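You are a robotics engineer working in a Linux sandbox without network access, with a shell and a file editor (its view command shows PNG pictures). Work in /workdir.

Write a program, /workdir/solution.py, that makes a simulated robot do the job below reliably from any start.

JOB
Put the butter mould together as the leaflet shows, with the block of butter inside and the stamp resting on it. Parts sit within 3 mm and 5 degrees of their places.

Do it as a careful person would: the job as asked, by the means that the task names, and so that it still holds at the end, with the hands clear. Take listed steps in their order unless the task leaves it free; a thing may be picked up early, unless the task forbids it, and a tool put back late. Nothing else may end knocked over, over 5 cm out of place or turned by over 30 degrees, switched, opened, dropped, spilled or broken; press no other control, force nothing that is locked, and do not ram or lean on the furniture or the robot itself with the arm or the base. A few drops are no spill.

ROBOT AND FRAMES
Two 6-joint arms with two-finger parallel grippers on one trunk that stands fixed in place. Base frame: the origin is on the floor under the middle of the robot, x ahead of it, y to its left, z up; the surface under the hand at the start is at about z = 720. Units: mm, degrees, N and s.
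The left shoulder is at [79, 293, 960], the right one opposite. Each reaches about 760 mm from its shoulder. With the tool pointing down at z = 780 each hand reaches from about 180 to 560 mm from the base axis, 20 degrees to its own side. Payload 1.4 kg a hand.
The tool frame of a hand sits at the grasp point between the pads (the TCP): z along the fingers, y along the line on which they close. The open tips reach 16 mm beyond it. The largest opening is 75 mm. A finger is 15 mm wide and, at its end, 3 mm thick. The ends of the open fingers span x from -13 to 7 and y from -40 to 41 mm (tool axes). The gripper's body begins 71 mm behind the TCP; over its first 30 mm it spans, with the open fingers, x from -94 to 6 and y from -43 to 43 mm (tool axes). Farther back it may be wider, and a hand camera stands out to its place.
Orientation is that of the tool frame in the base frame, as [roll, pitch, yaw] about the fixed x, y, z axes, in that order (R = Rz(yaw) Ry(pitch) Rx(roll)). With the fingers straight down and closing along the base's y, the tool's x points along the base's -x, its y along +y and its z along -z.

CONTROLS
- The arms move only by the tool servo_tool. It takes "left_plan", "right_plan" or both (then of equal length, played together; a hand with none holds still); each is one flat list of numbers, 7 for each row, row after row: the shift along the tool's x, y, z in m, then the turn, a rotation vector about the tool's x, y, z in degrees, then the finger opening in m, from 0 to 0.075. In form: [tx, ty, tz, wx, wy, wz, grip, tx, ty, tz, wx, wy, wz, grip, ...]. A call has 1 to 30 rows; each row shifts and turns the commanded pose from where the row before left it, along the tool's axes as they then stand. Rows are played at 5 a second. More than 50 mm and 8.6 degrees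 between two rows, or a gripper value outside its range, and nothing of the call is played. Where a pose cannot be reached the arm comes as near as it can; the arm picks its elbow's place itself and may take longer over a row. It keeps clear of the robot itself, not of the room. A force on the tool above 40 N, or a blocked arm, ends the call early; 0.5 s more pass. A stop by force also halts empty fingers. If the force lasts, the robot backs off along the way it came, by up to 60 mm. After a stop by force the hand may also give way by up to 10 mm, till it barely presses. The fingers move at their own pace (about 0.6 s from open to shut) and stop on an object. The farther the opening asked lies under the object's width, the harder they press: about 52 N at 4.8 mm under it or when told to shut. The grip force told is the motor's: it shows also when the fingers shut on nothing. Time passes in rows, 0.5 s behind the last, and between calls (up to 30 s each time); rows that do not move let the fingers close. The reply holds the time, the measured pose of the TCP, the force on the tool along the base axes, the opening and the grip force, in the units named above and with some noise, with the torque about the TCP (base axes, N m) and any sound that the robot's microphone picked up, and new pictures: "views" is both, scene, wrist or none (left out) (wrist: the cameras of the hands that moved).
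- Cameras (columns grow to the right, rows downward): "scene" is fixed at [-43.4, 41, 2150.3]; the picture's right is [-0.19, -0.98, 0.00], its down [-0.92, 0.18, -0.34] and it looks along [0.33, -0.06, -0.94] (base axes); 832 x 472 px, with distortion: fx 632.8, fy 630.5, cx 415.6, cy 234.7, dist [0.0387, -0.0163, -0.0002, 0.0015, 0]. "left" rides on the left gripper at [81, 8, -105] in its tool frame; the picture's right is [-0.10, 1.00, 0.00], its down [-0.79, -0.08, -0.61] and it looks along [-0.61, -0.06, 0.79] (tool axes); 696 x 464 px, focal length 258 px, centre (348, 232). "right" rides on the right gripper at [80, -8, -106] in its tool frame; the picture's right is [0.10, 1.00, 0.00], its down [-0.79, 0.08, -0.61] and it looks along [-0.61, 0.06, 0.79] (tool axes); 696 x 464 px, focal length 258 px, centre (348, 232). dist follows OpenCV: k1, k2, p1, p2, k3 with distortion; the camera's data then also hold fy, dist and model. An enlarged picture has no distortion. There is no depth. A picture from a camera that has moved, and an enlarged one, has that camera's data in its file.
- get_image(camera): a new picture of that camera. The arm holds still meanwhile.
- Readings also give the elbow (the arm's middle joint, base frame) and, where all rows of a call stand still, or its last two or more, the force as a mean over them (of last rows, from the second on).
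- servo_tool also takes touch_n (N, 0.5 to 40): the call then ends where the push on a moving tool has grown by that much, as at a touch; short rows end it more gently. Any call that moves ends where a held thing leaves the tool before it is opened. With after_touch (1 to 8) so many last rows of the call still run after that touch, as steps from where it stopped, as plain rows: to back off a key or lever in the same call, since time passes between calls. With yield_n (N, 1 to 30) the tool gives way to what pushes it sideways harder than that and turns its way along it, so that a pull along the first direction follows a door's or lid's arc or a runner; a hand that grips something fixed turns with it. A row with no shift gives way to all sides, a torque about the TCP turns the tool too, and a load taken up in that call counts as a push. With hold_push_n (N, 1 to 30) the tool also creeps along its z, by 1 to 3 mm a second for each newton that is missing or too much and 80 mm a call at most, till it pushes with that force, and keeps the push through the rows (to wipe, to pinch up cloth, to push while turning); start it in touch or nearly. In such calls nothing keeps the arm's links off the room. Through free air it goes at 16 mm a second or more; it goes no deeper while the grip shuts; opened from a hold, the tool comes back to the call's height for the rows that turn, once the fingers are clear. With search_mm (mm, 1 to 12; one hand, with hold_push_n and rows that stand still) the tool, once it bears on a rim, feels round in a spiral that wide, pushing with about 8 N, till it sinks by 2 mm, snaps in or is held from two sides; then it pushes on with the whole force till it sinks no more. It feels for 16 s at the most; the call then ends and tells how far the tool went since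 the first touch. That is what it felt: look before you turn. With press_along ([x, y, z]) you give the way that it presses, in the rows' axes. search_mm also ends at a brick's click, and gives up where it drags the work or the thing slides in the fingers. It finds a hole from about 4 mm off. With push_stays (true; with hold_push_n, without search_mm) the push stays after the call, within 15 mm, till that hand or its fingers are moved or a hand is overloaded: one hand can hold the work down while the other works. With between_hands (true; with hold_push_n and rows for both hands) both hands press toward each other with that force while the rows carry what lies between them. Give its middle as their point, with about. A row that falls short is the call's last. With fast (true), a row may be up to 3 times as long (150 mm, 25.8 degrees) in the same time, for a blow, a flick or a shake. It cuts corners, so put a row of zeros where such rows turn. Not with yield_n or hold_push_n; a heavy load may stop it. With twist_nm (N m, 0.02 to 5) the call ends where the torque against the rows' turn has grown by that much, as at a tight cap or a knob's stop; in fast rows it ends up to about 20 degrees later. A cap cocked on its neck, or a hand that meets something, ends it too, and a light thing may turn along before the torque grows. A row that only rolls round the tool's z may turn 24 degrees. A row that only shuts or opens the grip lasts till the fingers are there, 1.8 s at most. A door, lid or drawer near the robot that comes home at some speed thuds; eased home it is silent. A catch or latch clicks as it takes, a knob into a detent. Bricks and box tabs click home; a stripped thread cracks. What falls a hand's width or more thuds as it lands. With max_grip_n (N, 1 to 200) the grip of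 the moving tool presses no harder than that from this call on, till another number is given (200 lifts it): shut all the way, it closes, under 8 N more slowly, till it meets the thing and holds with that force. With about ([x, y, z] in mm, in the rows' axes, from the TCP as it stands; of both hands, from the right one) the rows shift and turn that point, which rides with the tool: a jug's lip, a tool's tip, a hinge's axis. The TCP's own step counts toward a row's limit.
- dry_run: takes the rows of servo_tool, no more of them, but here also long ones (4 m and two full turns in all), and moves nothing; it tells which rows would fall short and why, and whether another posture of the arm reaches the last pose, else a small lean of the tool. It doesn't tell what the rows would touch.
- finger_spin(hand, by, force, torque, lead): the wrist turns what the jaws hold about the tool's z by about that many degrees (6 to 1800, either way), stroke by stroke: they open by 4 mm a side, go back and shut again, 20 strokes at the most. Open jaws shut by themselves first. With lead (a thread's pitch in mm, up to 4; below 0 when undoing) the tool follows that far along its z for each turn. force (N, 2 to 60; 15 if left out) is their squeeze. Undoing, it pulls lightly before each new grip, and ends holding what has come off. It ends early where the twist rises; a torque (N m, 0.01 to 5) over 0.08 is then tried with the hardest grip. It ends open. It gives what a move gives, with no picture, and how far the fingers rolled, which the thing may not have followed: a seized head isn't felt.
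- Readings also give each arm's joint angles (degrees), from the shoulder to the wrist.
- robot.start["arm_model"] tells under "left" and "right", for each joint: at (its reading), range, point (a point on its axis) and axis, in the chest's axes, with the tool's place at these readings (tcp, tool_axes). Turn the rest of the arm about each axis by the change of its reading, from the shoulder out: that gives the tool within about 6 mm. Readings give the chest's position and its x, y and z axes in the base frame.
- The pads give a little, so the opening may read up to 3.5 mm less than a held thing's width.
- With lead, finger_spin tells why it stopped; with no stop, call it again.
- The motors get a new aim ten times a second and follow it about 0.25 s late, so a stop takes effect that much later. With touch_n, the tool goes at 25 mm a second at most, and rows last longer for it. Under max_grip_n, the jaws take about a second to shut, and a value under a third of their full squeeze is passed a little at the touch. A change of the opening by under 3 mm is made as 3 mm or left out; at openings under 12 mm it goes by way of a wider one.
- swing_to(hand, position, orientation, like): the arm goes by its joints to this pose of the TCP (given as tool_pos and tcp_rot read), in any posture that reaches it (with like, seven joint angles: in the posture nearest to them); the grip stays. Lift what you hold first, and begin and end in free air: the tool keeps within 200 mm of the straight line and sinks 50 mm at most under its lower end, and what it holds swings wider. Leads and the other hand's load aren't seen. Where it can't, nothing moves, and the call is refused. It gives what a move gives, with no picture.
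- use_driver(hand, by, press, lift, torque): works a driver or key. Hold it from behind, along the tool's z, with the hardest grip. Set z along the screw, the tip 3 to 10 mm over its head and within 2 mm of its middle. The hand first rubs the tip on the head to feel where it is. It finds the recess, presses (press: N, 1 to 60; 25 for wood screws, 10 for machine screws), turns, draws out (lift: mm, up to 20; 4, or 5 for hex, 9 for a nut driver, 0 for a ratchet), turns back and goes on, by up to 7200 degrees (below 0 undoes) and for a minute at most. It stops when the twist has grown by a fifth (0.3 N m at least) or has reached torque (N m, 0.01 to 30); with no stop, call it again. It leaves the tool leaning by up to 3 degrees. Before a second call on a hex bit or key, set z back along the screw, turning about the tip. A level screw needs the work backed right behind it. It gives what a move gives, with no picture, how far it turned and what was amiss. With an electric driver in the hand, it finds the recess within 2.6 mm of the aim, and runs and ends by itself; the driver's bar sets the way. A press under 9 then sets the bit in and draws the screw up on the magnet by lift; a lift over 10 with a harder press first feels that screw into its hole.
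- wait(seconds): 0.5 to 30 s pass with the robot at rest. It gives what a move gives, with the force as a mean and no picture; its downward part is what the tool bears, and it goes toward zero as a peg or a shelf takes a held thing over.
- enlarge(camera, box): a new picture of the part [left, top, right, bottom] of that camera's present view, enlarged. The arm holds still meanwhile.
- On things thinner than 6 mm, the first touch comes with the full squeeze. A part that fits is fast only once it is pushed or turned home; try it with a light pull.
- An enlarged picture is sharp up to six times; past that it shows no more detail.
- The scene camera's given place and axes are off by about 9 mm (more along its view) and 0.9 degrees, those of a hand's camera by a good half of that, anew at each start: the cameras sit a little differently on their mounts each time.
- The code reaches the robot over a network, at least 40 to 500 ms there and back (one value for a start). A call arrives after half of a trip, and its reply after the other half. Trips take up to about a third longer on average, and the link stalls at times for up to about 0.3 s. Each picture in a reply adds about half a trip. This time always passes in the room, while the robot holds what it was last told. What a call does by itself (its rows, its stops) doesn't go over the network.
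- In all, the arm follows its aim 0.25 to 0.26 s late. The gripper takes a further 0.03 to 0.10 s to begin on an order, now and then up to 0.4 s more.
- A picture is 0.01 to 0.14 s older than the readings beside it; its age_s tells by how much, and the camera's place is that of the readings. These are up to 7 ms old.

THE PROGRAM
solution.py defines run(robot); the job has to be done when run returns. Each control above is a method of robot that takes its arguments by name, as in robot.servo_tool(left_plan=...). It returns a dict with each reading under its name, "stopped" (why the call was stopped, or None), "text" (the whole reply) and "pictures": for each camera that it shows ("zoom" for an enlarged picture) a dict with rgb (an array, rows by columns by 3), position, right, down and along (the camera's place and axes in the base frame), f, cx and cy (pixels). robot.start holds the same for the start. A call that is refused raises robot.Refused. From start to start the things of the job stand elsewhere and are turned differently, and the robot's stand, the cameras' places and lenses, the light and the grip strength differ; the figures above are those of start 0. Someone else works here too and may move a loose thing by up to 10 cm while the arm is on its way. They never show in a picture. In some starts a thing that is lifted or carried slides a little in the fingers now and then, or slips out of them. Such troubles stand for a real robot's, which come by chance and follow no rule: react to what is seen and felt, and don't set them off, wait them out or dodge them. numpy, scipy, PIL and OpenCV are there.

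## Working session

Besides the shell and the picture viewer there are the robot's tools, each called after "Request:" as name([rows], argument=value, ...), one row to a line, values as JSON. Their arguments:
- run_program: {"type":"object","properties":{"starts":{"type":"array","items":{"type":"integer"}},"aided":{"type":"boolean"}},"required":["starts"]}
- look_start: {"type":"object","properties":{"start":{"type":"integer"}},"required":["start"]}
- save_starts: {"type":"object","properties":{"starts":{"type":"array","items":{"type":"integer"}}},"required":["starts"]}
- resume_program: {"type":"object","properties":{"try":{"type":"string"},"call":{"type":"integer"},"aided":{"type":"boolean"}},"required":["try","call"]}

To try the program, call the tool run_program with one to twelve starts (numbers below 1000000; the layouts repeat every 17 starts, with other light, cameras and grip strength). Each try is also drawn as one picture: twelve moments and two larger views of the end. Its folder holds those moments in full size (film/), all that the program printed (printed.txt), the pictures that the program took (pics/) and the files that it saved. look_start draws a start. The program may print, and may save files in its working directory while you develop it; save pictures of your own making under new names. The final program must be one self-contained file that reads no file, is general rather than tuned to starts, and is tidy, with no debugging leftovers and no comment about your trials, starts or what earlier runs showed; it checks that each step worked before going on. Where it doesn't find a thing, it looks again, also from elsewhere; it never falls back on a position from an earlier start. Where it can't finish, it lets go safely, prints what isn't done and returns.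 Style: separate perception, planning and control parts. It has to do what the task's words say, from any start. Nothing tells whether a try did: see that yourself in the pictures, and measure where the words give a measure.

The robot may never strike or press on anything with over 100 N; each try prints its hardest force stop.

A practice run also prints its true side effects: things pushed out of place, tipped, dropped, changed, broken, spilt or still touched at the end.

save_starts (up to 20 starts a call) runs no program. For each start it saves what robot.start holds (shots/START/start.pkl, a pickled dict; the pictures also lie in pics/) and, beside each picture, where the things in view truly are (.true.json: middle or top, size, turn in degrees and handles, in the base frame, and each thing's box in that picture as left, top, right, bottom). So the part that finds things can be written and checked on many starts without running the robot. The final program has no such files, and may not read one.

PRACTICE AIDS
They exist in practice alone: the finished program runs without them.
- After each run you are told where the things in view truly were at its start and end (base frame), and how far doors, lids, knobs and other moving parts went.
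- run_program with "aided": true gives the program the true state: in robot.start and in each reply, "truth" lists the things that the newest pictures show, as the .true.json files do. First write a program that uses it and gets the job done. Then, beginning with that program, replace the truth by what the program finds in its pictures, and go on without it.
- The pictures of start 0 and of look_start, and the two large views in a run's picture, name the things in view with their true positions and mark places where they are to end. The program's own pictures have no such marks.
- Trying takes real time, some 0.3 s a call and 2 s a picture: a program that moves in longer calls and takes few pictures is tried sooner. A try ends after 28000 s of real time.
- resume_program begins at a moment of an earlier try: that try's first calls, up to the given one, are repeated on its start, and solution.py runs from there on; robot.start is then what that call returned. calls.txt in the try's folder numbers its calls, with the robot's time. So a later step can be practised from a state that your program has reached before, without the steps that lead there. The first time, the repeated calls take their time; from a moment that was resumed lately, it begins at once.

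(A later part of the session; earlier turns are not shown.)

```bash
cd /workdir && cat src/60_routes.py src/62_plan.py
```

```text
# ----------------------------------------------------------------------------
# Planning
# ----------------------------------------------------------------------------

# An idle arm waits at its post, from where its camera watches the work. From the lookouts it searches.
POST = np.array([-33.5, 6, 97.5, 78, 65, -31.5])
LOOKOUTS = np.array([(10, 15, 92, 70, 90, 0), (45, 15, 92, 70, 90, 0), (25, 40, 55, 60, 90, 0), (-15, 15, 92, 70, 90, 0.0)])
TABLE_SOLID = (np.eye(4), np.array([box(4000, 4000, (0, TABLE))]))
TRUNK_SOLID = (np.eye(4), np.array([box((-250, 130), 330, (0, 1500)), box((-20, 120), (240, 360), (0, 1010)),
                                    box((-20, 120), (-360, -240), (0, 1010))]))


def other(side):
    return "left" if side == "right" else "right"


class Router:
    """Finds ways for an arm through the room. It works in true joint angles and moves nothing."""

    def __init__(self, world):
        self.world = world

    def within_reach(self, side, tools, spare=2.0):
        """The joint angles for some tool poses, or the nearest that the arm can take."""
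        linkage = self.world.hands[side].linkage
        return np.clip(linkage.inverse(tools, spare), linkage.LOW, linkage.HIGH)

    def _balls(self, side, tools):
        """Balls that fill a hand and its load."""
        hand = self.world.hands[side]
        loads = [placed_balls(tools @ load.link.value, load.shape.balls) for load in self.world.borne_by(hand)]
        return np.concatenate([hand_balls(tools, hand.width)] + loads, axis=-2)

    def gaps(self, side, joints):
        """The room round an arm and its load in some postures."""
        hand = self.world.hands[side]
        *links, _, tools = hand.linkage.frames(joints)
        balls = self._balls(side, tools)
        whole = np.concatenate([balls] + [placed_balls(*pair) for pair in zip(links, LINK_BALLS)], axis=-2)
        return np.min([clearance(balls, [TRUNK_SOLID]), clearance(whole, self.world.hands[other(side)].solids(), 85) - 25,
                       clearance(whole, [TABLE_SOLID] + self.world.solids(self.world.borne_by(hand)))], axis=0)

    def _is_clear(self, side, path):
        """Whether a path keeps its distance; it may begin and end close to things."""
        joints = np.vstack([np.linspace(a, b, 2 + int(np.abs(b - a).max() / 2)) for a, b in zip(path, path[1:])])
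        gaps, points = self.gaps(side, joints), self.world.hands[side].linkage.forward(joints)[:, :3, 3]
        needed = [gaps[end] - 2 + 0.25 * np.linalg.norm(points - points[end], axis=1) for end in (0, -1)]
        return bool((gaps >= np.minimum(np.minimum(*needed), 25)).all())

    def route(self, side, goal):
        """Joint targets that lead to `goal` over everything on the table, or None."""
        hand, rng = self.world.hands[side], self.world.rng
        if self.gaps(side, goal) < 2:
            return None
        ends = hand.linkage.forward([hand.joints, goal])
        balls = self._balls(side, ends)
        lowest = (balls[..., 2] - balls[..., 3]).min(axis=1) - TABLE
        detours = [list(self.within_reach(side, shift(z=np.maximum(height - lowest, 0)) @ ends, 8.0))
                   for height in (90, 115, 145, 190, 250)]
        for _ in range(40):
            first, last = detours[rng.integers(1, 5)]
            middle = (first + last) / 2 + rng.normal(size=6) * (10, 15, 20, 20, 20, 10)
            detours.append([first, np.clip(middle, hand.linkage.LOW + 3, hand.linkage.HIGH - 3), last])
        return next((vias + [goal] for vias in detours if self._is_clear(side, [hand.joints] + vias + [goal])), None)
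# The ways in which one hand can hold a thing: the tool's pose on it before and after the fingers shut.
Holds = collections.namedtuple("Holds", "taken held width cost")
# A thing's move by one hand to a seat (in the base's frame) or else to a place on the table.
Carry = collections.namedtuple("Carry", "cost thing side taken held width seat place", defaults=[None] * 7)
NO_WAY = Carry(np.inf)


def cheapest(carries):
    return min(carries, key=lambda carry: carry.cost, default=NO_WAY)


def penalty(margin, least, ample):
    """Nothing for an ample margin, 4 for the least that will do, and no way below it."""
    return np.where(margin < least, np.inf, 4 * (np.maximum(ample - margin, 0) / (ample - least)) ** 2)


def reach_cost(linkage, tools, rise):
    """How near its limits an arm is at some poses, and `rise` mm above them."""
    return penalty(np.minimum(*(linkage.margin(linkage.inverse(shift(z=z) @ tools)) for z in (0, rise))), 4, 24)


def offset(place, home):
    """How far (mm) and by how many degrees one place lies off another."""
    twist = to_twist(inverse(home) @ place)
    return np.array([np.linalg.norm(twist[:3]), np.linalg.norm(twist[3:])])


def slide_path(start, end):
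    return np.array([between(start, end, fraction) for fraction in np.linspace(0, 1, 7)[1:]])


def hover(tool, share=1.0):
    """The pose from which a hand comes down to a grasp, or one that is a share of the way there."""
    return shift(z=30 * share) @ tool @ shift(z=-45 * share)


def release_opening(width):
    return np.minimum(width + 9, FULL_OPENING)


@functools.cache
def seat_costs(kind, index):
    """How cramped the hand is in the mould with each grasp: an array for each pose of one seat."""
    fit = kind.fit
    earlier = [(seat[0], step.shape.solid) for step in STEPS[:STEPS.index(kind)] for seat in step.fit.seats]
    others = [(seat[0], kind.shape.solid) for seat in fit.seats if seat is not fit.seats[index]]
    mould = [(np.eye(4), BASE.shape.solid)] + earlier + others
    return [penalty(clearance(hand_balls(shift(z=fit.drop) @ seat @ kind.grasps.tools[:, 0],
                                         release_opening(kind.grasps.width)), mould), 0.5, 5) for seat in fit.seats[index]]


def entry_poses(fit, signs):
    """The poses, against its seat, through which a part goes in with the given corner first."""
    x, y, z, pitch, roll, yaw = np.array(fit.entry, float).T
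    corner = np.multiply(signs, fit.corner)
    return (shift(corner[0] + signs[0] * x, corner[1] + signs[1] * y, z) @ turn("z", yaw)
            @ turn("y", signs[0] * pitch) @ turn("x", -signs[1] * roll) @ shift(*-corner))


class Planner:
    """Chooses what to carry next, how to hold it and where to put it. It moves nothing."""

    LIFT = 26.0                 # how far a thing is lifted straight up
    DETOUR = 9.0                # the cost of an extra carry
    HOPELESS = 30.0             # the cost put on a part that has no way into the mould yet

    def __init__(self, world):
        self.world, self.failed, self.homes = world, [], {}

    def _obstacles(self, without):
        return [TABLE_SOLID, TRUNK_SOLID] + self.world.solids(without)

    # Holding

    def discourage(self, carry):
        """Makes grasps like one that has failed less likely to be chosen again."""
        self.failed.append(carry)

    def _takes(self, thing, mover=None, place=None, without=()):
        """The holds of each hand on a thing: where it lies, or with `mover` (itself or its rack) put at a place."""
        grasps, moving = thing.kind.grasps, [mover] + self.world.borne_by(mover) if mover else []
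        change = place @ inverse(mover.pose) if mover else np.eye(4)
        solids = self._obstacles(moving + list(without)) + [(change @ one.pose, one.shape.solid) for one in moving]
        tools = change @ thing.pose @ grasps.tools
        reach = {side: reach_cost(hand.linkage, tools, self.LIFT) for side, hand in self.world.hands.items()}
        costs = np.add.outer(grasps.cost, ROLL_COSTS[:tools.shape[1]])
        usable = np.nonzero(np.isfinite(np.minimum(*reach.values())))
        openings = np.minimum(grasps.width[usable[0]] + thing.kind.play, FULL_OPENING)
        costs[usable] += penalty(clearance(hand_balls(tools[usable], openings), solids, 6.0), 1, 6)
        costs[usable] += penalty(clearance(hand_balls(hover(tools[usable]), openings), solids, 24.0), 10, 24)
        takes = {}
        for side in reach:
            total = costs + reach[side]
            for carry in self.failed:
                if carry.thing is thing and carry.side == side:
                    total += 2 * np.exp(-3 * ((grasps.tools - carry.taken)[..., :3, :3] ** 2).sum(axis=(2, 3)))
            taken = grasps.tools[np.arange(len(total)), total.argmin(axis=1)]
            takes[side] = Holds(taken, grasps.tools[:, 0], grasps.width, total.min(axis=1))
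        return takes

    @staticmethod
    def _present_hold(thing):
        hand, tool = thing.parent, inverse(thing.link.value)[None]
        return {hand.name: Holds(tool, tool, np.array([hand.width]), np.zeros(1))}

    def _deliver(self, thing, takes, place, rise, cramped, obstacles, room):
        """The best of some holds for bringing a thing down to a pose from `rise` mm above it."""
        carries = []
        for side, holds in takes.items():
            usable = np.flatnonzero(np.isfinite(holds.cost + cramped))
            costs = (holds.cost + cramped)[usable]
            costs = costs + reach_cost(self.world.hands[side].linkage, place @ holds.held[usable], rise)
            order = np.argsort(costs)[:min(10, np.isfinite(costs).sum())]
            balls = hand_balls(place @ holds.held[usable[order]], release_opening(holds.width[usable[order]]))
            costs = costs[order] + penalty(clearance(balls, obstacles, room[1]), *room)
            carries += [Carry(cost, thing, side, holds.taken[i], holds.held[i], holds.width[i])
                        for cost, i in zip(costs, usable[order])]
        return cheapest(carries)

    # Into the mould

    def _to_mould(self, part, takes, seats, base_place):
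        fit = part.kind.fit
        obstacles = self._obstacles([part] + self.world.family(self.world.base))
        return cheapest(self._deliver(part, takes, base_place @ shift(z=fit.drop) @ seat, fit.rim + 6 - fit.drop,
                                      cramped, obstacles, (6.0, 22.0))._replace(seat=seat)
                        for index in seats for seat, cramped in zip(fit.seats[index], seat_costs(part.kind, index)))

    def _straight_in(self, parts):
        """The best first carry of some like parts into the mould, with a thought for the one that then remains."""
        seats, base, options = self.world.open_seats(parts[0].kind), self.world.base.pose, []
        for first in parts:
            takes = self._takes(first)
            later = [(part, self._takes(part, without=[first])) for part in parts if part is not first]
            for seat in seats:
                carry = self._to_mould(first, takes, [seat], base)
                rest = sum(min(self._to_mould(*pair, set(seats) - {seat}, base).cost, self.HOPELESS) for pair in later)
                options.append((carry.cost + 0.9 * rest, carry))
        return min(options, key=lambda option: option[0])[1]

    def entries(self, part, seat):
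        """The ways into a seat for a part as it is held: pairs of a cost and poses in the base's frame; the best first."""
        hand, fit, grip, ways = part.parent, part.kind.fit, inverse(part.link.value), []
        for signs in itertools.product((1, -1), repeat=2):
            poses = seat @ entry_poses(fit, signs)
            tools = self.world.base.pose @ np.array([*poses[:-1], shift(z=fit.drop) @ seat]) @ grip
            room = clearance(hand_balls(tools, hand.width), self._obstacles([part])).min()
            margin = hand.linkage.margin(hand.linkage.inverse(tools)).min()
            lever = np.linalg.norm(np.multiply(signs, fit.corner) - grip[:2, 3])
            ways.append((penalty(margin, -3, 20) + penalty(room, -3, 4) + lever / 60, poses))
        return sorted((way for way in ways if np.isfinite(way[0])), key=lambda way: way[0])

    # Onto the table

    def _free_places(self, thing, places):
        """Those of some places where a thing, with what stands in it, has room on the known part of the table."""
        members = [(np.eye(4), thing.shape)] + [(one.link.value, one.shape) for one in self.world.borne_by(thing)]
        balls = np.vstack([placed_balls(place, shape.balls) for place, shape in members])
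        solids, edges = self.world.solids([thing] + self.world.borne_by(thing)), ConvexHull(self.world.ground[:, :2]).equations
        beyond = apply(places, 0.8 * thing.shape.corners)[..., :2] @ edges[:, :2].T + edges[:, 2]
        places = places[beyond.max(axis=(1, 2)) < 0]
        if thing.kind.fit:
            return places[clearance(placed_balls(places, balls), solids, 25.0) > 20][:500]
        least = min(8, clearance(placed_balls(thing.pose, balls), solids) - 2)
        places = places[clearance(placed_balls(places, balls), solids, 15.0) > least + 4][:400]
        paths = (slide_path(thing.pose, place) for place in places)
        return [path[-1] for path in paths if clearance(placed_balls(path, balls), solids, 10.0).min() > least]

    def _places_round(self, place, spread, count=1500):
        x, y, yaw = self.world.rng.normal(size=(3, count)) * np.c_[list(spread)]
        return shift(place[0, 3] + x, place[1, 3] + y, TABLE) @ turn("z", heading(place) + yaw)

    def _resting_places(self, part):
        places, rests = self._places_round(shift(400), (110, 200, 180), 6000), np.array(part.kind.rests)
        return places @ rests[self.world.rng.integers(-len(rests), len(rests), len(places)).clip(0)]

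    def _to_table(self, thing, takes, places, outlook):
        """The best carry of a thing to one of some places, given the cost of what would follow from each."""
        obstacles, carries, best = self._obstacles([thing] + self.world.borne_by(thing)), [], NO_WAY
        for place in self._free_places(thing, places):
            carry = self._deliver(thing, takes, place, self.LIFT, 0.0, obstacles, (1.0, 8.0))
            effort = offset(place, thing.pose) @ ((1 / 300, 0) if thing.kind.fit else (1 / 50, 1 / 30))
            carries.append(carry._replace(cost=carry.cost + effort, place=place))
        for carry in sorted(carries, key=lambda carry: carry.cost):
            if carry.cost < best.cost:
                best = cheapest([best, carry._replace(cost=carry.cost + outlook(carry.place))])
        return best

    def _slide(self, thing, outlook, home=None):
        places = self._places_round(thing.pose, (65, 65, 25)) if home is None else self._places_round(home, (12, 12, 5), 80)
        return self._to_table(thing, self._takes(thing), places, outlook)

    # What comes next

    def _base_slide(self):
        """A slide of the empty base to where the hands can work on it much better, if there is one."""
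        base, parts = self.world.base, [part for kind in STEPS for part in self.world.all(kind)]
        takes = {part: {side: holds._replace(cost=np.minimum(holds.cost, self.DETOUR + 4 + part.kind.grasps.cost))
                        for side, holds in self._takes(part).items()} for part in parts}

        def outlook(place):
            return sum(min(self.HOPELESS, *(self._to_mould(part, takes[part], [seat], place).cost for part in self.world.all(kind)))
                       for kind in STEPS for seat in range(len(kind.fit.seats)))

        as_it_is = outlook(base.pose)
        slide = self._slide(base, outlook) if as_it_is > 2 * self.DETOUR else NO_WAY
        return slide if slide.cost + self.DETOUR < as_it_is else None

    def _after_moving(self, part, mover, place):
        """What a part's carry into the mould would cost with `mover` put at a place."""
        seats = self.world.open_seats(part.kind)
        return self._to_mould(part, self._takes(part, mover, place), seats, self.world.base.pose).cost

    def _regrasp(self, part, takes):
        """A carry to a place on the table from which a part can be taken anew."""
        return self._to_table(part, takes, self._resting_places(part),
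                              lambda place: min(self._after_moving(part, part, place), self.HOPELESS))

    def _towards_mould(self, parts):
        """A carry into the mould; where that is hard, a slide of the part's rack or a new start from the table."""
        direct, detours = self._straight_in(parts), []
        if direct.cost < self.DETOUR + 2:
            return direct
        for part in parts:
            detours.append(self._regrasp(part, self._takes(part)))
            if part.root.kind in RACKS:
                detours.append(self._slide(part.root, functools.partial(self._after_moving, part, part.root)))
        detour = cheapest(detours)
        if direct.cost <= detour.cost + self.DETOUR / 2:
            return direct
        if detour.thing.kind in RACKS:
            self.homes.setdefault(detour.thing, detour.thing.pose)
        return detour

    def _homeward(self):
        """A slide that puts a rack back where it stood, if one is off its place."""
        for rack, home in self.homes.items():
            if (offset(rack.pose, home) > (30, 18)).any():
                return self._slide(rack, lambda place: offset(place, home) @ (1 / 3, 1 / 2), home)
        return None

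    def next_carry(self):
        """The next carry towards the finished job; None when nothing is left to do."""
        parts = self.world.loose_parts()
        if not parts:
            return self._homeward()
        slide = None if self.world.borne_by(self.world.base) else self._base_slide()
        return slide or self._towards_mould([part for part in parts if part.kind is parts[0].kind])

    def onward(self, part, may_seat):
        """Where to take a part that is still in a hand: to a seat if it may and can go there, else to the table."""
        seats = [seat for index in self.world.open_seats(part.kind) for seat in part.kind.fit.seats[index]]
        ways = [Carry(cost, part, part.parent.name, seat=seat) for seat in seats for cost, _ in self.entries(part, seat)]
        return cheapest(ways) if ways and may_seat else self._regrasp(part, self._present_hold(part))
```

Request:
run_program(starts=[1], aided=true)

```text
start 1: the program ran to its end; ended at 669 s after 328 calls; force stops 0; side effects: none; picture: runs/014_start1/film.png
truly, at the start (base frame, mm): butter mould base middle [340.0, 32.0, 731.0], turned -87.0 degrees; grooved side board middle [612.0, 238.0, 763.0], turned -113.0 degrees; dark end board middle [392.0, 238.0, 758.0], turned -106.0 degrees; grooved side board middle [539.0, 269.0, 763.0], turned -113.0 degrees; dark end board middle [409.0, 296.0, 758.0], turned -106.0 degrees; mould hoop middle [683.0, -251.0, 728.0], turned -101.0 degrees; block of cold butter middle [550.0, -99.0, 753.0], turned 169.0 degrees; butter stamp middle [563.0, -417.0, 749.0], turned -105.0 degrees; short board rack middle [400.0, 267.0, 732.0], turned -16.0 degrees; long board rack middle [576.0, 254.0, 732.0], turned -113.0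 degrees; butter slab middle [505.0, -96.0, 725.0], turned -104.0 degrees
truly, at the end (base frame, mm): butter mould base middle [340.0, 32.0, 731.0], turned -87.0 degrees; grooved side board middle [307.0, 29.0, 767.0], turned 93.0 degrees; dark end board middle [344.0, -21.0, 772.0], turned -87.0 degrees; grooved side board middle [374.0, 33.0, 767.0], turned -87.0 degrees; dark end board middle [338.0, 83.0, 772.0], turned -87.0 degrees; mould hoop middle [341.0, 31.0, 794.0], turned -87.0 degrees; block of cold butter middle [339.0, 31.0, 765.0], turned -87.0 degrees; butter stamp middle [341.0, 32.0, 817.0], turned 93.0 degrees; short board rack middle [400.0, 269.0, 732.0], turned -17.0 degrees; long board rack middle [576.0, 254.0, 732.0], turned -113.0 degrees
Trouble: the side board lies otherwise than thought
Trouble: the butter is not where it was
Trouble: the butter is not where it was
The mould is put together.
```

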